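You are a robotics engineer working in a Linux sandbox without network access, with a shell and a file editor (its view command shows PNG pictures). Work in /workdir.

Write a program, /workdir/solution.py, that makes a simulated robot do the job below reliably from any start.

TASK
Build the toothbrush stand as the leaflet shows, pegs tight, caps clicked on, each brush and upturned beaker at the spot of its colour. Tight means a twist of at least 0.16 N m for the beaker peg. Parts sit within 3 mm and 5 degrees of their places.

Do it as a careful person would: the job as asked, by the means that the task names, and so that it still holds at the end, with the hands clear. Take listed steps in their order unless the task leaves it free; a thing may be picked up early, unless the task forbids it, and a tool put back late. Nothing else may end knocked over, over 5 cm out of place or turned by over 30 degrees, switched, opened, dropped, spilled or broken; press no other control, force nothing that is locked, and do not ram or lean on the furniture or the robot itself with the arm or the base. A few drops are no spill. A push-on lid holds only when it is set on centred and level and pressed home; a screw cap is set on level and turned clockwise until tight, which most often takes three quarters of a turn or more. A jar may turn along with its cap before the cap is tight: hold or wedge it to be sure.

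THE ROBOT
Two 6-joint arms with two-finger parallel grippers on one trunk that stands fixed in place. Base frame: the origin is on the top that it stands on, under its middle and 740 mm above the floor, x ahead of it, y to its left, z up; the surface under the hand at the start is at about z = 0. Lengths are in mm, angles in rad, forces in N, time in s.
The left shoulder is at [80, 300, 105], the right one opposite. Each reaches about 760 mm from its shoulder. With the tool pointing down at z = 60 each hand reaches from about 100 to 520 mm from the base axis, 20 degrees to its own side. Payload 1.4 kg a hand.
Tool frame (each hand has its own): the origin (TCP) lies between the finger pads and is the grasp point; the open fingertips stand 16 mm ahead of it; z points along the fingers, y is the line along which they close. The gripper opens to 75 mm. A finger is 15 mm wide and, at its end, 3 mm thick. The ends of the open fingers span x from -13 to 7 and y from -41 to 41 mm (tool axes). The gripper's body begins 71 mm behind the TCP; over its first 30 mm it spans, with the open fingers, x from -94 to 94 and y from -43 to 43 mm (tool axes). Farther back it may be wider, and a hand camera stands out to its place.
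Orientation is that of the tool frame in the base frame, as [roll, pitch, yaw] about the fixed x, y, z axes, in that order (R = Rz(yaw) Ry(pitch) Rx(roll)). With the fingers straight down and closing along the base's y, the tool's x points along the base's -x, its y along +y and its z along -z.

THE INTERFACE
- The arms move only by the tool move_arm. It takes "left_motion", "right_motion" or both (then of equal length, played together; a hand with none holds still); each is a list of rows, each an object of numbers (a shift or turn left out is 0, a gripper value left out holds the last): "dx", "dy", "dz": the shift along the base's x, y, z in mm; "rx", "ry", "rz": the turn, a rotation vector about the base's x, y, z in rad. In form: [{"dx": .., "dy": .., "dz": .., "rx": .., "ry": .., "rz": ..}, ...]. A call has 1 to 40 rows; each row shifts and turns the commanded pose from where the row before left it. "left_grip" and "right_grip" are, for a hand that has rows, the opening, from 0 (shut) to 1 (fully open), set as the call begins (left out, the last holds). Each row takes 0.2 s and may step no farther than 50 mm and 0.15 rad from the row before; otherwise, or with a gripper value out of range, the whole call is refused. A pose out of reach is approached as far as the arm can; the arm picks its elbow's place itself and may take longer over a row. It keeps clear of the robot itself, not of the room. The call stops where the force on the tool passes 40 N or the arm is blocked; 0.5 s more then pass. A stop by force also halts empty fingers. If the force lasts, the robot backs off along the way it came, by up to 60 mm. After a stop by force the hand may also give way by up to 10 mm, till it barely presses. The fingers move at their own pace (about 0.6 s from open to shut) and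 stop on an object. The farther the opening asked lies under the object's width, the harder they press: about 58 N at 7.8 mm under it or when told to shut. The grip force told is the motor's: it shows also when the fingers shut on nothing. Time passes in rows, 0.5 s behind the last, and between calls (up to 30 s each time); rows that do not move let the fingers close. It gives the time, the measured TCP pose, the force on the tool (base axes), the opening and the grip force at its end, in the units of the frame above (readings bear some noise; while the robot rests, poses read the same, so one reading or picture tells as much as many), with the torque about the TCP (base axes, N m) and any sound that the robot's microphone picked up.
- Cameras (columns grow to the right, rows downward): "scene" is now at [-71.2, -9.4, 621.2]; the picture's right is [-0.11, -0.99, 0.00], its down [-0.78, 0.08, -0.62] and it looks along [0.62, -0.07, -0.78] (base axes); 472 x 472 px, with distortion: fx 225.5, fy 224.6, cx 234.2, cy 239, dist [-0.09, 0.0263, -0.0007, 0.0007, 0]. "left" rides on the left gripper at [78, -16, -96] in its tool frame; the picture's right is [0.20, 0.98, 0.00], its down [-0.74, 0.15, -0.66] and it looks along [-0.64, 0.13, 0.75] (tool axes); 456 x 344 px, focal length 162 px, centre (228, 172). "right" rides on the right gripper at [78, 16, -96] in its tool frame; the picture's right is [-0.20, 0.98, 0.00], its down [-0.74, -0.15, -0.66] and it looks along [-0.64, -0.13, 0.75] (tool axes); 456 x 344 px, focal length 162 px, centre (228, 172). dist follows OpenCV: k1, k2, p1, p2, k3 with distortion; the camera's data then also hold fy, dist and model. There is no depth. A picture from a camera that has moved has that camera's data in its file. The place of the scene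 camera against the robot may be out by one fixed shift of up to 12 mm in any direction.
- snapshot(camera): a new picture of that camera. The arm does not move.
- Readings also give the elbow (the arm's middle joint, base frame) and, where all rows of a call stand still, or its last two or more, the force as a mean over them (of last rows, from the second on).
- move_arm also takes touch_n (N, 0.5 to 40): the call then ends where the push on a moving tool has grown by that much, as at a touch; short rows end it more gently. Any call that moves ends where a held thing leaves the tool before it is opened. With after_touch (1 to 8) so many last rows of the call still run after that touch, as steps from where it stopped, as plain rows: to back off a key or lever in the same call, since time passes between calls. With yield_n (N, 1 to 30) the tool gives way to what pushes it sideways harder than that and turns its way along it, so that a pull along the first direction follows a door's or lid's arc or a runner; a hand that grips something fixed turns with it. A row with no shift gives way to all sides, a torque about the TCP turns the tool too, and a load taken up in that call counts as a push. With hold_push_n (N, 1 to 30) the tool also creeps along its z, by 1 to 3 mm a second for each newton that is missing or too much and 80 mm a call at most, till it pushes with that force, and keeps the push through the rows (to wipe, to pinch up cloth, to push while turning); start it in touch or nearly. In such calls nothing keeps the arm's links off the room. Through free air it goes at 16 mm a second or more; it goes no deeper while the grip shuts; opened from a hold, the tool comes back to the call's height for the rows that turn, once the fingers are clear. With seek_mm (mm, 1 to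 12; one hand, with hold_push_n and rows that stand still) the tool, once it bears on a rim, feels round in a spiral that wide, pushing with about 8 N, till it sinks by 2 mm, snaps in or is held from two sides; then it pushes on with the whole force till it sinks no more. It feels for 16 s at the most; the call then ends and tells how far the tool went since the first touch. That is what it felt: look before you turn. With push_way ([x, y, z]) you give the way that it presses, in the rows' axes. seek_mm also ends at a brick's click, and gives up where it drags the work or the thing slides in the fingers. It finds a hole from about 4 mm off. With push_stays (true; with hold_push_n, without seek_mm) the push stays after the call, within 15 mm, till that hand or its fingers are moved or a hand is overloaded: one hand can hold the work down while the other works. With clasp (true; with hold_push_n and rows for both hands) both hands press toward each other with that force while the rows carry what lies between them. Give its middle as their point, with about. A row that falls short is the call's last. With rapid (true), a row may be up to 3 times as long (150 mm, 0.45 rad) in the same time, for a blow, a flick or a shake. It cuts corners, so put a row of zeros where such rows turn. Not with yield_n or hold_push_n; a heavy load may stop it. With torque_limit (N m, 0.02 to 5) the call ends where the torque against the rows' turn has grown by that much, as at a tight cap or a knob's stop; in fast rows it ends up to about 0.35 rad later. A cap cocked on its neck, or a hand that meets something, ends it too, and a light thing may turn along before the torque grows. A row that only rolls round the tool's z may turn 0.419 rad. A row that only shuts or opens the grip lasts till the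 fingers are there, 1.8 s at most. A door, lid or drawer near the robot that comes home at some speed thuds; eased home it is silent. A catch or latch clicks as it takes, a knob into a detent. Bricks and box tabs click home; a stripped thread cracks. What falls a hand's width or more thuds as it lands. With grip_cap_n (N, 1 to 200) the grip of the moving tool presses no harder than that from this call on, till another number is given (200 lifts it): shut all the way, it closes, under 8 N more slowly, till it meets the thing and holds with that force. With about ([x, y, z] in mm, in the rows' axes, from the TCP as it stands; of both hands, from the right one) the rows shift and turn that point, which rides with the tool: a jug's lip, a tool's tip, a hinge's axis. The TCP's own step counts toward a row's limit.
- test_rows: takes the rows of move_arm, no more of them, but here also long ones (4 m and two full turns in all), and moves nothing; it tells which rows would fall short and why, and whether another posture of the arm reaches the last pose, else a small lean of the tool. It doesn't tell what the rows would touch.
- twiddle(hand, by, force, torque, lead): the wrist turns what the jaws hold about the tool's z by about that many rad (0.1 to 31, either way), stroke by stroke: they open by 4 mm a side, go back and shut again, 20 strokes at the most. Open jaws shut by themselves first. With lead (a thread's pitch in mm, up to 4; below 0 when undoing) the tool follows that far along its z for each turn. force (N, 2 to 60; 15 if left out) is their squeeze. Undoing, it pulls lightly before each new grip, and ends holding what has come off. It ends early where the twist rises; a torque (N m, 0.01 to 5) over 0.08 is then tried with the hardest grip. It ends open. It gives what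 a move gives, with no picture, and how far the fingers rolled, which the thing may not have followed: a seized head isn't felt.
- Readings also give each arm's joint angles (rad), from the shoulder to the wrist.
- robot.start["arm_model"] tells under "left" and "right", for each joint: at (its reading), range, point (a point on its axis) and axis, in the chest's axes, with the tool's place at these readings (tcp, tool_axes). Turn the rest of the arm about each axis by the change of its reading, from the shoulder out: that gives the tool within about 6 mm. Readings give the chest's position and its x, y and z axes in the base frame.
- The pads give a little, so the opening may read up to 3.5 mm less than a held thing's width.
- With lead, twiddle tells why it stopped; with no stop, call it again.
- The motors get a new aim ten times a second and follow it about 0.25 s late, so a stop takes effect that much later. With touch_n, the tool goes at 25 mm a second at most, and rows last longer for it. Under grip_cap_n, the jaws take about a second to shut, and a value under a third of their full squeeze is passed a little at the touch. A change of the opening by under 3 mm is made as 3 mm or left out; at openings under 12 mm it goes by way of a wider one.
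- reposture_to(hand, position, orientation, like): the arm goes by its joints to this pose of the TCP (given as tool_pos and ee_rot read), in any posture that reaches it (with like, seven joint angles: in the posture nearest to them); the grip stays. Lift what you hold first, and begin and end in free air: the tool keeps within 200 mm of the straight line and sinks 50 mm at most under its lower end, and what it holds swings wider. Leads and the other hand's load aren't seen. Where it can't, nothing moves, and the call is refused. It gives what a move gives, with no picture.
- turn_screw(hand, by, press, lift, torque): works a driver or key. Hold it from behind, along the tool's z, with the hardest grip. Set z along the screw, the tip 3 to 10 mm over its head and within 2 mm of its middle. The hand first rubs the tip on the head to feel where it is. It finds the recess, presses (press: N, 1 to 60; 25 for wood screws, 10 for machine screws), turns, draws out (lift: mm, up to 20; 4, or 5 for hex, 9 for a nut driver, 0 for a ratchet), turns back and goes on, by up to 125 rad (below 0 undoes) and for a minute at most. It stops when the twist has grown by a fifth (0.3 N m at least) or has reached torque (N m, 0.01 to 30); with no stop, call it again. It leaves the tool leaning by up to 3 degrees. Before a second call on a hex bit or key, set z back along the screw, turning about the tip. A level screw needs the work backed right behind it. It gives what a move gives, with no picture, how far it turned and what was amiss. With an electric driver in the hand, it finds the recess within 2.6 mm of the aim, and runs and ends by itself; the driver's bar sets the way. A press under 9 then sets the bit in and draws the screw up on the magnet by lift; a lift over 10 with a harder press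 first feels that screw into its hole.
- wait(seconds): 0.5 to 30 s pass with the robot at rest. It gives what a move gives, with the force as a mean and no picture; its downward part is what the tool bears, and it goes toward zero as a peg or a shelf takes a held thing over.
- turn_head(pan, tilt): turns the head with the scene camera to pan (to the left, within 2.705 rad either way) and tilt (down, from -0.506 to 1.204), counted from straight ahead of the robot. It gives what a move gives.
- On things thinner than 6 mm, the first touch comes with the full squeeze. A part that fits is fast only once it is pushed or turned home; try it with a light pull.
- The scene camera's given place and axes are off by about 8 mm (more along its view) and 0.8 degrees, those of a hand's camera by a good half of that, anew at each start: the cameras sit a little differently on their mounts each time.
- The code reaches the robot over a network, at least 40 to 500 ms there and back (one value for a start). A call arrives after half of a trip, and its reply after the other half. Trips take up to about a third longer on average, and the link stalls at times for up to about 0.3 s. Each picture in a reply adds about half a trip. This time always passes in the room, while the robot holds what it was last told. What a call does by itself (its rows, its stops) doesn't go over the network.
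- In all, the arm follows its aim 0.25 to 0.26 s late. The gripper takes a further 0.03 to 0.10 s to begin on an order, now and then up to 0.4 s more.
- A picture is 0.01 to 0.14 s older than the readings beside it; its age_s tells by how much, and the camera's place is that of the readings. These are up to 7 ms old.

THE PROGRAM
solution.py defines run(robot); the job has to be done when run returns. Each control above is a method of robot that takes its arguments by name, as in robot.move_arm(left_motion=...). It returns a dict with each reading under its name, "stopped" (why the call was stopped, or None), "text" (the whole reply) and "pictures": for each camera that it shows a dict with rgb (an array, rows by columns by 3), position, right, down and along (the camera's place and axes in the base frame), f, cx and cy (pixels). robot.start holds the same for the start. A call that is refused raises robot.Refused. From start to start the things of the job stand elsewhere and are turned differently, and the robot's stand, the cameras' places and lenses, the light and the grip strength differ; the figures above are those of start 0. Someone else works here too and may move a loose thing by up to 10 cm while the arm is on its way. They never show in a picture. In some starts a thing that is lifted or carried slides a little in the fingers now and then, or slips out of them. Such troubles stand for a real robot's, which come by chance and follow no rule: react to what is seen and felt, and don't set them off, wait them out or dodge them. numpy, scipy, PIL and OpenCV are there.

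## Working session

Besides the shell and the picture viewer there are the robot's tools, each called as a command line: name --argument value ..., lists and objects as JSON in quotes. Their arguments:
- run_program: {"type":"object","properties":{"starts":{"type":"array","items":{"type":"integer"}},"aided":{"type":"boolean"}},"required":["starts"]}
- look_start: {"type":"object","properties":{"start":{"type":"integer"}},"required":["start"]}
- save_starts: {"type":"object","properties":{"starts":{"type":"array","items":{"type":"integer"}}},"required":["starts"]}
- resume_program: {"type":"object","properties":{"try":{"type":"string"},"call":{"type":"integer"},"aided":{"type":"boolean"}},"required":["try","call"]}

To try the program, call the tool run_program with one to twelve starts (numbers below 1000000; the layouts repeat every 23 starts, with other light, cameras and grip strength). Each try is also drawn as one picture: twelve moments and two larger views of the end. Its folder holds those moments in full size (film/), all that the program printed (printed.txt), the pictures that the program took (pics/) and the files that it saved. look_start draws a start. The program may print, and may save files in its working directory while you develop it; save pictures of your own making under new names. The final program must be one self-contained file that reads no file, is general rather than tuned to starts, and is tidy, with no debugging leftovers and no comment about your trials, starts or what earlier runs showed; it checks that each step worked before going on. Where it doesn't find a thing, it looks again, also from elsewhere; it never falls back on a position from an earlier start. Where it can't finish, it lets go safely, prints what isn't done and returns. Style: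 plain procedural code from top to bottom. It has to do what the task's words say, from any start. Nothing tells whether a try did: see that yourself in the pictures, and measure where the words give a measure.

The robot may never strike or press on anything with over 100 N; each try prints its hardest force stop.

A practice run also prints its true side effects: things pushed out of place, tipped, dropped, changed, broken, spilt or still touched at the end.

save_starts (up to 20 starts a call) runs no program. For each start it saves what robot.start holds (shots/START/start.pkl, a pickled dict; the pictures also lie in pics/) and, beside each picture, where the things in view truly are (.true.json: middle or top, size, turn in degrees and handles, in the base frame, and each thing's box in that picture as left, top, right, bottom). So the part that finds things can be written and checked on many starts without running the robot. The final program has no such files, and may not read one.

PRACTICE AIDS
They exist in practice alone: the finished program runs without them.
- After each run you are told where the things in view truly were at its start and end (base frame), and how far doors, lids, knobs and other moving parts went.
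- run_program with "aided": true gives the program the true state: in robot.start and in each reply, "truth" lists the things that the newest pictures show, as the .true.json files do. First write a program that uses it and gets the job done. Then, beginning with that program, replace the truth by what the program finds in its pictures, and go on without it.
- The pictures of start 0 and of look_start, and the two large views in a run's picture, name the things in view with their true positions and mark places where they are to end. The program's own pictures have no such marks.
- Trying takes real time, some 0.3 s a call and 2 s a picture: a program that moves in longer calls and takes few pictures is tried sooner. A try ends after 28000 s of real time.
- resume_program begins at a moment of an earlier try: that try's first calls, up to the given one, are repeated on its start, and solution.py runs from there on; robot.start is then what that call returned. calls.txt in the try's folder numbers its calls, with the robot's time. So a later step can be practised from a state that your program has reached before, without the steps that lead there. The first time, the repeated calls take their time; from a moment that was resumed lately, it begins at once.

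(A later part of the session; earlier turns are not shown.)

```bash
cd /workdir; cat src/f_find.py src/g_plan.py src/h_move.py
```

```text
# ---------------------------------------------------------------- finding things and keeping track of them

def root_of(covariance):
    values, vectors = np.linalg.eigh(covariance)
    return vectors * np.sqrt(np.maximum(values, 0))


def convincing(sighting):
    return sighting is not None and sighting.quality > 0.6 and sighting.count >= 10 and sighting.surprise < 6


def merit(sighting):
    return sighting.count / 4 - sighting.surprise ** 2 / 2 if sighting else 0


def weight_of(sighting):
    return sighting.count * sighting.quality ** 3 if sighting else 0


def play_of(thing):
    """The root of the covariance of a slip in the fingers or of a nudge."""
    if thing.holder:
        return adjoint(inv(thing.pose)) * [4, 0.3, 4, 0.02, 0.12, 0.02]
    return doubt_of(thing.pose, 4, 0.5, 0.02, 0.08 * (thing.kind.symmetry < 24 or thing.pose[2, 2] < 0.9), thing.points.mean(0))


def track(thing, view, doubtful=0.45):
    """Looks for a thing where it is expected. True if seen, False if it is not there, None if it is out of sight."""
    pose, slopes = expected(thing, view)
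    scenery = stage(view)
    edges = visible_edges(view, scenery, thing, pose)
    if edges.telling.sum() < 11:
        return None
    covariance = slopes @ world.covariance @ slopes.T + np.diag(2 * thing.coarse * MODEL_ERROR) ** 2
    sighting = fit(view, scenery, thing, pose, root_of(covariance))
    play = None
    if thing.loose and view.arm and not (convincing(sighting) and sighting.surprise < 3 and sighting.quality > 0.8):
        root = play_of(thing)
        shifted = fit(view, scenery, thing, pose, root_of(covariance + root @ root.T))
        if convincing(shifted) and merit(shifted) > merit(sighting) + 4:
            sighting, play = shifted, root
    thing.sighting = sighting
    if thing.loose and not thing.holder and thing.place is None and not (sighting and sighting.quality > doubtful) \
            and find_again(thing, view, 1.5 * weight_of(sighting)):
        return True
    if not convincing(sighting):
        return False
    if play is not None:
        print("    shifted", thing.name, untwist(inv(pose) @ sighting.best).round(2))  # dev
        loosen(thing, play)
    absorb_sighting(thing, view, sighting)
    return True


def unexplained(view, scenery):
    """The pixels that show neither the robot nor a known thing."""
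    height, width = view.rgb.shape[:2]
    grid = np.stack(np.meshgrid(np.arange(1, width, 3), np.arange(1, height, 3)), -1)
    rays = rays_of(view, grid.reshape(-1, 2))
    covered = (first_hits(scenery.things, rays)[1] >= 0) | behind_arms(scenery, 2000 * rays)
    covered = cv2.resize(covered.reshape(grid.shape[:2]).astype(np.uint8), None, fx=3, fy=3, interpolation=cv2.INTER_NEAREST)
    return np.pad(cv2.dilate(covered, np.ones((5, 5))) == 0, (0, 2), "edge")[:height, :width]


def on_level(view, pixels, height):
    """Where the rays through pixels come down to a height; far away if they do not."""
    eye = eye_of(view)[0]
    ways = rays_of(view, pixels) @ eye[:3, :3].T
    return eye[:3, 3] + ways * (eye[2, 3] - height) / np.maximum(-ways[..., 2:], 1e-3)


def guesses(thing, view, free, rests):
    """For each patch of a thing's paint and each way it can rest, the poses on the table that fill the patch best."""
    to_eye, size = inv(eye_of(view)[0]), np.sort(np.ptp(thing.points, axis=0))
    mask = cv2.morphologyEx(((likeness(view, thing.paint) > 0.5) & free).astype(np.uint8), cv2.MORPH_OPEN, np.ones((2, 2)))
    mask = binary_fill_holes(cv2.morphologyEx(mask, cv2.MORPH_CLOSE, np.ones((3, 3))))
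    evidence = np.pad(np.float32(np.where(mask, 1, -1 * free))[1:-1, 1:-1], 1)
    _, _, stats, middles = cv2.connectedComponentsWithStats(mask.astype(np.uint8))
    yaws = np.arange(72) * PI / 36
    for area, middle in zip(stats[1:, 4], middles[1:]):
        for rest in rests:
            points = carry(rest, thing.points)
            centre = points.mean(0)
            spot = on_level(view, middle, centre[2])
            if not over_table(spot) or not 0.12 < area * (carry(to_eye, spot)[2] / view.focal[0]) ** 2 / size[1:].prod() < 4:
                continue
            slides = RANDOM.normal(size=(2, 80, 72)) * size[2] * np.linspace(0, 0.2, 80)[:, None]
            poses = shift(spot[0] + slides[0], spot[1] + slides[1]) @ turn(Z, yaws) @ shift(*-centre[:2])
            spokes = (points - centre)[::1 + len(points) // 40]
            inner, outer = (lookup(evidence, pixels_of(view, carry(to_eye @ poses.reshape(-1, 4, 4), centre + scale * spokes)))
                            .reshape(80, 72, -1) for scale in (0.85, 1.2))
            scores = np.where(inner.mean(2) > 0.1, inner.mean(2) - 0.3 * (outer > 0.5).mean(2), -np.inf)
            period = 2 * PI / (thing.kind.symmetry if rest[2, 2] > 0.9 else 1)
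            for _ in range(3):
                k = np.unravel_index(scores.argmax(), scores.shape)
                if scores[k] > -np.inf:
                    yield poses[k] @ rest
                scores[:, np.abs((yaws - yaws[k[1]] + period / 2) % period - period / 2) < 0.5] = -np.inf


def map_table(view):
    """Adds what a picture shows of the table top to its known outline."""
    mask = cv2.erode((likeness(view, "table") > 0.6).astype(np.uint8), np.ones((3, 3)))
    _, labels, stats, _ = cv2.connectedComponentsWithStats(mask)
    rows, columns = np.nonzero(np.isin(labels, np.flatnonzero(stats[:, 4] > 1500)) & (mask > 0))
    points = on_level(view, np.c_[columns, rows][::7], 0)[:, :2]
    points = np.r_[world.table, points[norm(points, axis=1) < 1200]].astype(np.float32)
    world.table = cv2.convexHull(points)[:, 0]


def over_table(point, margin=-10):
    """Whether a point is on the table and about within reach."""
    return cv2.pointPolygonTest(world.table, (float(point[0]), float(point[1])), True) > margin \
        and min(norm(point[:2] - arm.shoulder[:2, 3]) for arm in world.arms) < 720


def try_guesses(thing, view, poses, least, fixture=None):
    """Puts a thing at the pose that the picture bears out best, if it bears out any."""
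    scenery, to_eye, results = stage(view), inv(eye_of(view)[0]), []
    middle, size = thing.points.mean(0), np.ptp(thing.points, axis=0).max()
    for pose in poses:
        root = doubt_of(pose, 1, 0.5, 0.03, 0.1) if fixture else doubt_of(pose, 3 + size / 20, thing.coarse, 0.015, 0.1, middle)
        eye_slopes = adjoint(inv(pose)) @ eye_of(view)[1]
        if not fixture:
            root = root_of(root @ root.T + eye_slopes @ world.covariance @ eye_slopes.T)
        sighting = fit(view, scenery, thing, to_eye @ pose, root)
        if convincing(sighting) and sighting.share > 0.25 and weight_of(sighting) > least:
            results.append((weight_of(sighting), inv(to_eye) @ sighting.best, pose, sighting))
    if not results:
        return False
    _, pose, guess, thing.sighting = max(results, key=lambda result: result[0])
    if fixture:
        believe(thing, guess, doubt_of(guess, 0.8, 0.3, 0.02, 0.15 if thing.name == "brush" else 0.02), fixture)
    else:
        level = shift(*carry(pose, middle)[:2]) @ turn(Z, untwist(pose @ inv(guess))[5]) @ shift(*-carry(guess, middle)[:2]) @ guess
        believe(thing, level, doubt_of(level, 30, 0.2, 0.002, 0.3 * (thing.kind.symmetry < 24 or level[2, 2] < 0.9), middle))
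    absorb_sighting(thing, view, thing.sighting)
    return True


# ---------------------------------------------------------------- keeping clear

LEVERS = np.array([400, 400, 350, 230, 170, 110])
SIGHT = 40.0
PADDING = {"pedestal": 20, "mast": 5}
NOTHING = np.zeros((0, 3))


def other_arm(arm):
    return next(other for other in world.arms if other is not arm)


def distances(points, thing):
    """How far points are at least from a thing."""
    local = (points - thing.pose[:3, 3]) @ thing.pose[:3, :3]
    return np.min([(local @ solid.normals.T - solid.offsets).max(1) for solid in thing.solids if solid.role != "mark"], 0)


def obstacles():
    """The things that stand about, and the room over a fixture whose parts have not all been seen yet."""
    things = [thing for thing in world.things + world.fixed if thing.pose is not None and not thing.holder]
    for name, (holder, holes, depth) in FIXTURES.items():
        fixture = named(holder)[0]
        if fixture.pose is not None and any(thing.pose is None and not thing.handled for thing in named(name)):
            height = depth + KINDS[name].points[:, 2].max()
            things.append(Bag(name="room", pose=fixture.pose, solids=[box(0, 0, 0, height, 2 * holes[-1] + 30, 40)]))
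    return things


def clearance(arm, joints, gap, load=NOTHING, ignoring=None):
    """The least distance of the arm and its load from everything else, up to SIGHT. Large parts count as padded."""
    joints, other = np.asarray(joints), other_arm(arm)
    centres, radii = robot_balls(arm, joints, np.r_[hand_balls(arm, gap), np.c_[load, np.full(len(load), 2)]])
    radii[:len(LINK_BALLS + HAND_BALLS + CAMERA_BALLS)] += 4
    points, sizes = centres.reshape(-1, 3), np.tile(radii, len(joints))
    beyond_wrist = np.tile(np.arange(len(radii)) >= len(LINK_BALLS), len(joints))
    floor = 130 * any(thing.pose is None for thing in world.things)
    room = np.minimum(points[:, 2] - sizes - floor * beyond_wrist, SIGHT)
    for thing in obstacles():
        if thing is ignoring:
            continue
        corners = carry(thing.pose, np.concatenate([solid.corners for solid in thing.solids]))
        near = np.flatnonzero(points[:, 2] - sizes < corners[:, 2].max() + SIGHT)
        for axis in (X, Y):
            near = near[np.abs(points[near, axis] - (corners[:, axis].max() + corners[:, axis].min()) / 2)
                        < np.ptp(corners[:, axis]) / 2 + sizes[near] + SIGHT]
        if thing is arm.pedestal:
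            near = near[beyond_wrist[near]]
        padding = PADDING.get(thing.name, 0) * (sizes[near] > 10)
        room[near] = np.minimum(room[near], distances(points[near], thing) - sizes[near] - padding)
    far_centres, far_radii = robot_balls(other, other.rest, hand_balls(other, FULL_GAP))
    near = np.flatnonzero(((points > far_centres.min(0) - 150) & (points < far_centres.max(0) + 150)).all(1))
    if len(near):
        room[near] = np.minimum(room[near], (cdist(points[near], far_centres) - far_radii).min(1) - sizes[near] - 10)
    room, hand = room.reshape(len(joints), -1), slice(len(LINK_BALLS), None)
    for k in range(5):
        room[:, hand] = np.minimum(room[:, hand], norm(centres[:, hand] - centres[:, k:k + 1], axis=2) - radii[hand] - radii[k])
    return room.min(1)


def load_of(arm):
    return carry(arm.held.pose, arm.held.points) if arm.held else NOTHING


def travel(one, other):
    return norm((one - other) * LEVERS, axis=-1)


def route(arm, goal, gap):
    """Joint waypoints from where the arm is to the goal, or None: the shortest clear way through random postures."""
    ends, load = np.array([arm.joints, goal]), load_of(arm)
    at_ends = clearance(arm, ends, gap, load)

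    def clear(joints):
        needed = np.minimum(margin, (at_ends - 1.5 + 0.2 * np.maximum(travel(joints[:, None], ends) - 10, 0)).min(1))
        return clearance(arm, joints, gap, load) >= needed

    for count, spread, margin in ((0, 0, 20), (150, 0.15, 20), (300, 0.3, 20), (400, 0.5, 20), (400, 0.15, 12), (500, 0.8, 12),
                                  (500, 0.3, 7)):
        nodes = ends[0] + np.clip(RANDOM.uniform(-0.3, 1.3, (count, 1)), 0, 1) * (ends[1] - ends[0])
        nodes = np.clip(nodes + spread * (RANDOM.normal(size=(count, 6)) * [0.7, 0.7, 0.7, 1, 1, 1.5] - [0, 0.5, 0.5, 0, 0, 0]),
                        LOWEST, HIGHEST)
        nodes = np.r_[ends, nodes[clear(nodes)]] if count else ends
        costs, checked = travel(nodes[:, None], nodes) + 40, set()
        for _ in range(120):
            before = dijkstra(costs, indices=1, return_predecessors=True)[1]
            if before[0] < 0:
                break
            way = [0]
            while way[-1] != 1:
                way.append(before[way[-1]])
            for a, b in zip(way, way[1:]):
                if (a, b) not in checked and not clear(np.linspace(nodes[a], nodes[b], 2 + int(costs[a, b] / 14))).all():
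                    costs[a, b] = costs[b, a] = 0
                    break
                checked.add((a, b))
            else:
                return nodes[way]
    return None


# ---------------------------------------------------------------- moving

class Setback(Exception):
    """A step did not go as it should."""


class NoWay(Setback):
    """A posture cannot be reached; nothing has moved."""


def pose_in(reply, side):
    return pose_of(Rotation.from_euler("xyz", reply[side + "_ee_rot"]).as_matrix(), np.array(reply[side + "_tool_pos"]))


def note_joints(arm, reading):
    """The motors' readings run ahead of the links by the backlash, on the side that they pull to."""
    joints = reading - BACKLASH * np.clip(2 * (arm.aim - reading) / FRICTION, -1, 1)
    let_wander(arm, norm(joints - arm.joints))
    arm.joints = joints


def note(arm, reply):
    arm.reply, arm.gap = reply, reply[arm.side + "_finger_gap"]
    tool = pose_in(reply, arm.side)
    if reply["stopped"]:
        arm.command = tool
    arm.aim = solve(arm.shoulder, arm.command)
    note_joints(arm, solve(arm.shoulder, tool))
    arm.clicked |= "snap" in reply["text"] or "click" in reply["text"]


def check_grip(arm):
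    """Notices when a held thing has left the fingers."""
    thing = arm.held
    if thing and arm.reply["stopped"]:
        note(arm, world.robot.wait(seconds=1))
    if thing and arm.gap < arm.move.width - 6:
        arm.held = thing.holder = None
        lose(thing, tool_now(arm)[:3, 3])
        raise Setback("the %s slipped out of the fingers" % thing.name)


def take_command(arm):
    """Makes the commanded pose a known one again, after a call that shifted it by itself."""
    arm.command = chain(arm.shoulder, np.clip(arm.joints + arm.lag.mean(0), LOWEST, HIGHEST))[6]
    try:
        note(arm, world.robot.reposture_to(hand=arm.side, position=arm.command[:3, 3].tolist(),
                                           orientation=Rotation.from_matrix(arm.command[:3, :3]).as_euler("xyz").tolist()))
    except world.robot.Refused:
        note(arm, world.robot.wait(seconds=0.5))


def send(arm, aims, gap=None, **options):
    """Commands joint angles, one row each unless it is too long. True if the call ran to its end."""
    rows = []
    for pose in chain(arm.shoulder, np.clip(aims, LOWEST - 0.058, HIGHEST + 0.058))[6]:
        last = rows[-1][1] if rows else arm.command
        step = np.r_[pose[:3, 3] - last[:3, 3], untwist(pose @ inv(last))[3:]]
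        count = 1 + int(max(norm(step[:3]) / 49, norm(step[3:]) / 0.148))
        for k in range(1, count + 1):
            reached = pose_of(twist(step * k / count)[:3, :3] @ last[:3, :3], last[:3, 3] + step[:3] * k / count)
            rows.append((dict(zip(("dx", "dy", "dz", "rx", "ry", "rz"), (step / count).tolist())), reached))
    if gap is not None:
        options[arm.side + "_grip"] = float(np.clip(gap / FULL_GAP, 0, 1))
    for first in range(0, len(rows), 40):
        options[arm.side + "_motion"] = [row for row, _ in rows[first:first + 40]]
        arm.command = rows[first:first + 40][-1][1]
        reply = world.robot.move_arm(**options)
        note(arm, reply)
        if "out of reach" in reply["text"]:
            take_command(arm)
        check_grip(arm)
        if reply["stopped"] or "out of reach" in reply["text"]:
            return False
    return True


def glide(arm, path, gap=None, free=True, **options):
    """Follows joint angles, each joint aimed ahead by what friction holds it back. In free air that lag is learnt."""
    start, aims, aim, anchor = arm.joints, [], arm.aim, arm.joints
    ways = np.zeros(6)
    for joints in path:
        moving = np.abs(joints - anchor) * LEVERS > np.where(np.sign(joints - anchor) == ways, 0, 0.6)
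        ways = np.where(moving, np.sign(joints - anchor), ways)
        anchor = np.where(moving, joints, anchor)
        aim = np.where(moving, joints + np.where(ways > 0, arm.lag[1], arm.lag[0]), aim)
        aims.append(aim)
    done = send(arm, aims + aims[-1:] * 2, gap, **options)
    if done and free:
        for side, way in enumerate((-1, 1)):
            slid = (ways == way) & (way * (arm.joints - start) > 0.004)
            lag = way * np.clip(way * (arm.aim - arm.joints), 0, 3 * FRICTION)
            arm.lag[side] += 0.4 * slid * (lag - arm.lag[side])
    print("      glide", ((arm.joints - path[-1]) * 1e3).round(1), ((arm.aim - arm.joints) * 1e3).round(1), ways, ((path[-1] - start) * 1e3).round(), weights(arm.joints).round(1), file=GLIDES)  # dev
    return done


def go(arm, goal, gap=None):
    """Takes the arm round all known things to a posture; the other arm makes way first."""
    park(other_arm(arm))
    way = route(arm, goal, arm.gap if gap is None else gap)
    if way is None:
        raise NoWay("no clear way for the %s arm" % arm.side)
    arm.parked = False
    legs = [a + (b - a) * np.sin(np.linspace(0, PI / 2, 4 + int(travel(a, b) / 45))[1:, None]) ** 2 for a, b in zip(way, way[1:])]
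    if not glide(arm, np.concatenate(legs), gap):
        raise Setback("the %s arm was stopped on its way" % arm.side)


def park(arm):
    if not arm.parked:
        go(arm, arm.rest)
        arm.parked = True


def reach(arm, tool):
    joints = joints_for(arm, tool)
    if np.isnan(joints).any():
        raise NoWay("out of the %s arm's reach" % arm.side)
    return joints


def between(start, goal, shares):
    """Poses on the straight way from one pose to another."""
    steps = np.array(shares)[:, None] * np.r_[goal[:3, 3] - start[:3, 3], untwist(goal @ inv(start))[3:]]
    return pose_of(twist(steps)[:, :3, :3] @ start[:3, :3], start[:3, 3] + steps[:, :3])


def slide(arm, goal, pace=6.0, gap=None, **options):
    """Moves the tool in a straight line, by about pace mm a row."""
    way = untwist(inv(tool_now(arm)) @ goal)
    count = 1 + int(max(norm(way[:3]), 150 * norm(way[3:])) / pace)
    return glide(arm, reach(arm, between(tool_now(arm), goal, np.arange(1, count + 1) / count)), gap, **options)


def back_off(arm, distance):
    """Draws the tool back along itself, as far as the arm reaches."""
    path = joints_for(arm, tool_now(arm) @ shift(z=-np.linspace(0, distance, 2 + int(distance / 6))[1:]), 0.058, 0.4)
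    if not np.isnan(path).all():
        glide(arm, path[~np.isnan(path[:, 0])])


def levers(arm, joints, point):
    """How a point that rides on the tool moves with each joint."""
    frames = true_frames(arm, joints)
    return np.array([np.cross(frames[k][:3, AXES[k]], point - frames[k][:3, 3]) for k in range(6)])


def swoop(arm, tool, point, beyond):
    """Comes down through a pose of the tool from just above it, with care for one point.

    Creeping joints stick and jump, so four of them get there first, all from one side, and only two do the descent.
    """
    joints, up = reach(arm, tool), np.zeros(6)
    up[2:4] = np.linalg.lstsq(levers(arm, joints, point)[2:4].T, [0, 0, 1], rcond=0.12)[0]
    aside = -0.01 * (up == 0)
    path = [joints + share * aside + height * up for share, height in ((1, 7), (1, 7), (0.5, 6))]
    glide(arm, path + [joints + height * up for height in np.linspace(5, -beyond, int(3 + beyond / 2))], free=False)


def rub(arm, path, point, force):
    """Follows joint angles while bearing down with a force at a point."""
    glide(arm, [joints + levers(arm, joints, point) @ [0, 0, -force] / STIFFNESS for joints in path], free=False)


def press(arm, pose, force, rows=6):
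    """Aims so that the held thing, once at a pose, bears there with a force. A tremor keeps the joints from sticking."""
    joints = reach(arm, pose @ inv(arm.held.pose))
    aim = joints + arm.lag.mean(0) + levers(arm, joints, pose[:3, 3]) @ force / STIFFNESS
    size = (arm.lag[1] - arm.lag[0]) / 2 + [1, 0.5, 0.5, 2, 2, 1] / LEVERS
    waves = np.sin(RANDOM.uniform(0, 2 * PI, 6) + np.arange(rows)[:, None] * RANDOM.uniform(1.3, 2.2, 6))
    send(arm, np.r_[aim + size * waves, [aim]])
```

```bash
cd /workdir; cat src/i_survey.py src/j_grasp.py
```

```text
# ---------------------------------------------------------------- looking round

def middle_of(thing, pose=None):
    return carry(thing.pose if pose is None else pose, thing.points.mean(0))


def find(thing, view, near=None, least=0):
    """Looks for a thing in a picture: in the holes that it may be in, else on the table."""
    for support, pose, joint in thing.haunts if view.arm else []:
        if support.pose is not None and try_guesses(thing, view, [support.pose @ pose], least, support):
            thing.joint = joint
            return True
    if thing.name in FIXTURES and not thing.handled:
        name, holes, depth = FIXTURES[thing.name]
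        fixture, foot = named(name)[0], named("foot")[0]
        if fixture.pose is None or not view.arm or norm(fixture.pose[:3, 3] - eye_of(view)[0][:3, 3]) > 420:
            return False
        taken = [other.pose[:2, 3] for other in named(thing.name) if other.pose is not None]
        poses = [pose_of(foot.pose[:3, :3], carry(fixture.pose, [x, 0, depth])) for x in holes]
        poses = [pose for pose in poses if all(norm(pose[:2, 3] - at) > 15 for at in taken)]
        return try_guesses(thing, view, poses, least, fixture)
    poses = guesses(thing, view, unexplained(view, stage(view)), thing.kind.rests[:None if thing.handled else 1])
    poses = [pose for pose in poses if near is None or norm(carry(pose, thing.points.mean(0)) - near) < 140]
    return try_guesses(thing, view, [pose for pose in poses if thing.name != "leaflet" or pose[:2, Y] @ pose[:2, 3] > 0], least)


def lose(thing, near):
    """Takes a thing off the map; the search for it begins near a point."""
    if thing.support:
        thing.haunts = [(thing.support, inv(thing.support.pose) @ thing.pose, thing.joint)]
    thing.pose, thing.place, thing.handled, thing.joint, thing.stops = None, None, True, JOINTS["table"], []
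    world.unseen, world.interest = table_points(), near


def find_again(thing, view, least):
    """A thing that shows badly may have been moved; it stays where it is on the map unless it shows better close by."""
    group = [(part, part.pose) for part in [thing] + riders(thing)]
    for part, _ in group:
        part.pose = None
    before = group[0][1]
    found = find(thing, view, carry(before, thing.points.mean(0)), least)
    for part, pose in group[found:]:
        part.pose = pose
        if found:
            pose = thing.pose @ inv(before) @ pose
            believe(part, pose, doubt_of(pose, 0.8, 0.3, 0.01, 0.03), thing)
    if found: print("moved", thing.name, carry(before, thing.points.mean(0)).round(), middle_of(thing).round())  # dev
    return found


def read_spots(view):
    """Adds up how much each spot on the foot looks like each paint."""
    seen = carry(expected(named("foot")[0], view)[0], SPOTS)
    pixels, scenery = pixels_of(view, seen), stage(view)
    free = (first_hits(scenery.things, seen)[0] > 0.99) & ~behind_arms(scenery, seen) \
        & (pixels > 3).all(1) & (pixels < np.array(view.rgb.shape[1::-1]) - 4).all(1)
    world.spots = world.spots + np.array([lookup(likeness(view, paint), pixels[None])[0] * free for paint in SPOT_PAINTS])


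def study(view, first=()):
    """Learns what a picture has to tell: tracks the known things and looks for the missing ones."""
    eye, seen = eye_of(view)[0][:3, 3], {}
    known = [thing for thing in world.things if thing.pose is not None and not thing.holder and not any(thing is t for t in first)]
    for thing in list(first) + sorted(known, key=lambda thing: (thing.name != "foot", norm(middle_of(thing) - eye))):
        if thing.name == "foot" or any(thing is t for t in first):
            seen[id(thing)] = track(thing, view, 0.8)
        elif not view.arm or norm(middle_of(thing) - eye) < 520:
            seen[id(thing)] = track(thing, view)
    if seen.get(id(named("foot")[0])):
        read_spots(view)
    missing = [thing for thing in world.things if thing.pose is None]
    for thing in missing:
        seen[id(thing)] = find(thing, view)
    if missing:
        pixels = pixels_of(view, carry(inv(eye_of(view)[0]), world.unseen))
        bare = cv2.erode(np.pad(likeness(view, "table")[2:-2, 2:-2], 2), np.ones((5, 5)))
        world.unseen = world.unseen[(lookup(bare, pixels[None])[0] < 0.4) | (norm(world.unseen - eye, axis=1) > 1000)] \
            if len(world.unseen) else world.unseen
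    print("  look", view.arm.side if view.arm else "scene", " ".join("%s%s%s" % (t.name[:4], "" if seen[id(t)] else "!", "%d/%d" % (t.sighting.quality * 10, t.sighting.surprise) if t.sighting else "") for t in world.things if seen.get(id(t)) is not None and t.pose is not None))  # dev
    return [seen[id(thing)] for thing in first]


def snap(camera):
    return view_of(camera, world.robot.snapshot(camera=camera)["pictures"][camera])


def lookouts(arm, targets, distance):
    """Clear postures from which the hand's camera sees one of the targets, ahead of the fingers."""
    count = 500
    targets = np.array(targets)[RANDOM.integers(len(targets), size=count)]
    outward = np.arctan2(*(targets - arm.shoulder[:3, 3]).T[1::-1]) + RANDOM.normal(0, 0.6, count)
    tools = shift(*targets.T) @ turn(Z, outward) @ turn(Y, PI - RANDOM.uniform(-0.1, 1.0, count)) \
        @ turn(Z, RANDOM.uniform(-1.4, 1.4, count)) @ shift(0, 0, 96 - distance * RANDOM.uniform(0.85, 1.25, count))
    joints = joints_for(arm, tools, 0, 0)
    joints = joints[~np.isnan(joints[:, 0])]
    return joints[clearance(arm, joints, FULL_GAP) > 30] if len(joints) else joints


def in_view(arm, joints, points):
    """Which points lie in the free part of the hand camera's picture, unless something hides them."""
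    to_eye = inv(true_frames(arm, joints)[6] @ arm.mount.pose)
    x, y, z = carry(to_eye, points).T
    inside = (np.abs(x) < 1.25 * z) & (y > -z) & (y < -0.2 * z) & (z < 480)
    things = [(thing, to_eye @ thing.pose) for thing in world.things + world.fixed if thing.pose is not None and not thing.holder]
    inside[inside] = first_hits(things, np.c_[x, y, z][inside])[0] > 1 - 25 / z[inside]
    return inside


def look_from(options):
    """Takes a picture from the first of some arms' postures that can be reached, and tells which that was."""
    for arm, joints in options[:6]:
        try:
            go(arm, joints)
        except NoWay:
            continue
        study(snap(arm.side))
        return arm
    return None


def look_closely(thing):
    """Looks at a thing from up to two other postures. True once it is seen."""
    outline = carry(thing.pose, thing.points)
    for _ in range(2):
        options = [(arm, joints) for arm in world.arms for joints in lookouts(arm, [middle_of(thing)], 250)[:40]]
        options.sort(key=lambda option: travel(option[1], option[0].joints) / 2000 - in_view(*option, outline).mean())
        thing.sighting = None
        if look_from(options) and convincing(thing.sighting):
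            return True
    return False


def calibrate(arm, count):
    """Views the foot from postures as unlike as can be, which shows the arm's errors."""
    foot, done, scale = named("foot")[0], [], np.array([2, 2, 2, 2, 2, 1])
    top = carry(foot.pose, foot.points[foot.points[:, 2] > 10])
    for _ in range(count):
        options = lookouts(arm, carry(foot.pose, [(x, 0, FOOT_TOP) for x in (-90, 0, 90)]), 290)
        novelty = np.minimum(cdist(options * scale, done).min(1), 1.6) if done else 0
        options = options[np.argsort(travel(options, arm.joints) / 600 - novelty)][:30]
        if look_from([(arm, joints) for joints in options if in_view(arm, joints, top).mean() > 0.55]):
            done.append(arm.joints * scale)


def table_points():
    grid = np.stack(np.meshgrid(np.arange(-300, 800, 30), np.arange(-800, 801, 30), 0), -1).reshape(-1, 3).astype(float)
    return np.array([point for point in grid if over_table(point)])


def likely_places(missing):
    """Points worth a look, with their worth: over a fixture whose parts are missing, else table not yet seen bare."""
    for name, (holder, holes, depth) in FIXTURES.items():
        fixture = named(holder)[0]
        if fixture.pose is not None and any(thing.name == name and not thing.handled for thing in missing):
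            heights = depth + np.array([0.4, 1]) * KINDS[name].points[:, 2].max()
            return carry(fixture.pose, [(x, 0, z) for x in holes for z in heights]), np.ones(2 * len(holes))
    known = [thing for thing in world.things + world.fixed if thing.pose is not None and not thing.holder]
    world.unseen = world.unseen[np.min([distances(world.unseen + [0, 0, 5], thing) for thing in known], 0) > 15]
    if len(world.unseen) < 5:
        world.unseen = table_points()
    return world.unseen, np.exp(-(norm(world.unseen - world.interest, axis=1) / 400) ** 2)


def explore(wanted):
    """Looks round until the wanted things are found."""
    for count in range(17):
        missing = [thing for thing in wanted if thing.pose is None]
        if not missing:
            return
        if count == 16:
            raise Setback("could not find: " + ", ".join(thing.name for thing in missing))
        points, worth = likely_places(missing)
        options = [(arm, joints) for arm in world.arms
                   for joints in lookouts(arm, RANDOM.choice(points, 50, p=worth / worth.sum()), 300)[:40]]
        options.sort(key=lambda option: -worth @ in_view(*option, points)
                     / (1500 + travel(option[1], option[0].joints) + RANDOM.uniform(0, 600)))
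        arm = look_from(options)
        if arm:
            world.unseen = world.unseen[~in_view(arm, arm.joints, world.unseen)]
        study(snap("scene"))


def rise(arm):
    """Lifts the hand straight up from where it starts, leaning it outward as far as the wrist needs."""
    tool = tool_now(arm)
    path = joints_for(arm, shift(z=np.linspace(15, max(235 - tool[2, 3], 15), 8)) @ tool, lean=0.9)
    if not np.isnan(path[0, 0]):
        glide(arm, path[~np.isnan(path[:, 0])], FULL_GAP)
    arm.rest = arm.joints


def choose_rest(arm):
    """A folded posture, swung out of the other arm's way if there is room."""
    swings = np.arange(-1.0, 1.3, 0.1)
    options = np.array([[-arm.sign * swing, -0.45, 1.5, 1.25, 0, 0] for swing in swings])
    arm.rest = options[np.argmax(clearance(arm, options, FULL_GAP) - 8 * np.abs(swings - 0.5))]


def survey():
    pictures, foot = world.robot.start["pictures"], named("foot")[0]
    for arm in world.arms:
        view = view_of(arm.side, pictures[arm.side])
        track(view.hands[arm.side], view)
    view = view_of("scene", pictures["scene"])
    map_table(view)
    world.unseen = table_points()
    study(view)
    for arm in world.arms:
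        rise(arm)
    view = snap("scene")
    map_table(view)
    study(view)
    if foot.pose is None:
        raise Setback("could not find the foot")
    back = carry(inv(foot.pose), np.c_[world.table, 0 * world.table[:, 0]])[:, 1].max()
    print("back", back)  # dev
    world.fixed.append(Bag(name="wall", paint=None, holder=None, pose=foot.pose,
                           solids=[box(0, back + 50, 0, 900, 2000, 100), box(0, back - 80, 0, 220, 2000, 160)]))
    world.interest = foot.pose[:3, 3]
    for arm in world.arms:
        choose_rest(arm)
        go(arm, arm.rest)
        arm.parked = True
    study(snap("scene"))
    for arm in world.arms:
        calibrate(arm, 4)
        study(snap("scene"))
    explore(world.things)
    anchor = foot.pose

    def measure():
        slopes = np.zeros((6, len(world.covariance)))
        slopes[:, foot.slot] = np.diag(10 / MODEL_ERROR)
        return untwist(inv(anchor) @ foot.pose) * 10 / MODEL_ERROR, slopes
    absorb(measure)


# ---------------------------------------------------------------- choosing grasps

def grasps_of(kind):
    """All ways to hold a kind of thing, by hold and tilt, and by the turn about its z."""
    if kind.grasps is None:
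        x, z, width, reach, tilt = np.array([hold + (tilt,) for hold in kind.holds for tilt in np.arange(-24, 24) * PI / 24]).T
        poses = turn(Z, np.arange(kind.turns) * 2 * PI / kind.turns) \
            @ (shift(x, 0, z) @ turn(Y, tilt) @ turn(X, PI) @ shift(z=-reach))[:, None]
        points = carry(inv(poses), kind.points)
        ahead, across, depth = np.moveaxis(points, -1, 0)
        cuts = np.array(FINGER_CUTS)[::-1]
        between = (depth < 16) & (ahead < 10) & (ahead > np.interp(depth, cuts[:, 0], cuts[:, 2]) - 2)
        balls = np.array(HAND_BALLS + CAMERA_BALLS + [(x, -y, z, r) for x, y, z, r in CAMERA_BALLS])
        fits = ((np.abs(across) * between).max(2) < width[:, None] / 2 + 1.5) \
            & ((norm(points[..., None, :] - balls[:, :3], axis=-1) - balls[:, 3]).min((2, 3)) > 4)
        kind.grasps = Bag(poses=poses, tilt=tilt, width=width, back=np.maximum(28 - (depth * between).min(2), 40),
                          cost=np.where(fits, np.abs(x)[:, None] / 100, np.inf))
    return kind.grasps


def assess(arm, thing, pose, joint):
    """The cost of each grasp for taking a thing from a pose or leaving it there."""
    grasps = grasps_of(thing.kind)
    tools = pose @ grasps.poses
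    tilt = grasps.tilt[:, None]
    allowed = (tools[..., 2, 2] < -0.2) & (tilt > joint.tilts[0] - 0.01) & (tilt < joint.tilts[1] + 0.01)
    costs = np.where(allowed, grasps.cost + joint.care * np.abs(tilt), np.inf)
    k = np.nonzero(costs < np.inf)
    stations = [shift(z=height) @ tools[k] for height in (0, 8, joint.lift / 2, joint.lift)] \
        + [tools[k] @ shift(z=-share * grasps.back[k]) for share in (0.5, 1)]
    joints = joints_for(arm, np.array(stations), -LEEWAY, np.array([0, 0, 0.03, 0.1, 0.1, 0.2])[:, None])
    reached = ~np.isnan(joints).any((0, 2))
    strain = 0.3 * joints[0, :, 4] ** 2 + 0.05 * joints[0, :, 5] ** 2 + 8 * np.maximum(0.75 - joints[..., 2].min(0), 0)
    costs[k] += np.where(reached, 0.5 * (1 + tools[k][:, 2, 2]) + strain, np.inf)
    for width in np.unique(grasps.width[k[0][reached]]):
        some = reached & (grasps.width[k[0]] == width)
        room = clearance(arm, joints[:, some].reshape(-1, 6), width + 2 * thing.kind.spare, ignoring=thing).reshape(6, -1)
        costs[k[0][some], k[1][some]] += np.where(room.min(0) > 0.5, (2 / (np.maximum(room, 0) + 1)).sum(0), np.inf)
    return costs


def site(thing, pose, joint, blocked=()):
    """A pose of a thing with the costs of both arms. Grasps that its symmetry makes alike count as their best one.

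    On its stud, a peg costs the more the fewer of them there are, as the strokes get short.
    """
    costs = np.array([assess(arm, thing, pose, joint) for arm in world.arms])
    for side, hold, copy in blocked:
        costs[side, max(hold - 1, 0):hold + 2, copy] += 1
        costs[side, hold, copy] += 2
    if joint is JOINTS["peg"]:
        costs += 40 / np.maximum((costs < np.inf).sum(2, keepdims=True), 1)
    costs = costs.reshape(2, costs.shape[1], thing.kind.symmetry, -1)
    return Bag(pose=pose, joint=joint, costs=costs.min(2), copies=costs.argmin(2))


def stopovers(thing, count):
    """Where a thing could be set down to be gripped anew: at random on bare table, or a brush in the rack."""
    others = [other for other in obstacles() if other is not thing]
    if thing.name == "brush":
        _, holes, depth = FIXTURES["brush"]
        for pose in named("rack")[0].pose @ shift(np.array(holes), 0, depth):
            if all(norm(other.pose[:3, 3] - pose[:3, 3]) > 15 for other in named("brush") if other.pose is not None):
                yield from ((pose @ turn(Z, yaw), JOINTS["rack"]) for yaw in np.arange(8) * PI / 4)
    points = table_points()
    points = points[np.min([distances(points + [0, 0, 5], other) for other in others], 0) > 50]
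    nearness = np.exp(-(norm(points - named("foot")[0].pose[:3, 3], axis=1) / 220) ** 2)
    for point in RANDOM.choice(points, count, p=nearness / nearness.sum()):
        rest = thing.kind.rests[RANDOM.integers(len(thing.kind.rests))]
        pose = shift(*point) @ turn(Z, RANDOM.uniform(-PI, PI)) @ shift(*-carry(rest, thing.points).mean(0)[:2]) @ rest
        outline = carry(pose, thing.points)
        if min(distances(outline, other).min() for other in others) > 25 and all(over_table(p, 60) for p in outline[::10]):
            yield pose, JOINTS["table"]


def plan(thing, place, count):
    """The first move on the cheapest way to a place on the foot, with stopovers unless count is 0; or None."""
    foot = named("foot")[0]
    if thing.threaded and norm(thing.pose[:3, 3] - (foot.pose @ place)[:3, 3]) > 20:
        return None
    sites = [site(thing, thing.pose, thing.joint, thing.missed), site(thing, foot.pose @ place, JOINTS[thing.name])]
    if not all((entry.costs < np.inf).any() for entry in sites):
        return None
    sites += [site(thing, *stop) for stop in thing.stops + (list(stopovers(thing, count)) if count else [])]
    table = np.array([entry.costs.ravel() for entry in sites])
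    moves = np.array([(row + table).min(1) for row in table]) + 5
    totals, onward = dijkstra(np.where(moves < np.inf, moves, 0), indices=1, return_predecessors=True)
    if totals[0] == np.inf:
        return None
    start, end, later = sites[0], sites[onward[0]], onward[onward[0]]
    k = np.unravel_index((start.costs + end.costs).argmin(), start.costs.shape)
    grasps, period = grasps_of(thing.kind), start.costs.shape[2]
    which, turns = (k[1], start.copies[k] * period + k[2]), end.copies[k] - start.copies[k]
    support = foot if end is sites[1] else named("rack")[0] if end.joint is JOINTS["rack"] else None
    goal = end.pose @ turn(Z, turns * 2 * PI / thing.kind.symmetry)
    return Bag(thing=thing, arm=world.arms[k[0]], key=(k[0],) + which, grasp=grasps.poses[which], back=grasps.back[which],
               width=grasps.width[k[1]], opening=grasps.width[k[1]] + 2 * thing.kind.spare, tilt=grasps.tilt[k[1]],
               support=support, goal=inv(support.pose) @ goal if support else goal, joint=end.joint,
               place=place if end is sites[1] else None, cost=totals[0], retries=0,
               stops=[(sites[later].pose, sites[later].joint)] if later > 1 else [])


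def choose(tasks):
    """The best next move for any of some things with their places."""
    for count in (0, 60, 150, 300):
        moves = []
        for thing, place in tasks:
            moves += filter(None, [plan(thing, place, count)])
            if moves and count:
                break
        if moves:
            return min(moves, key=lambda move: move.cost)
    raise Setback("no way to take the %s to its place" % tasks[0][0].name)
```

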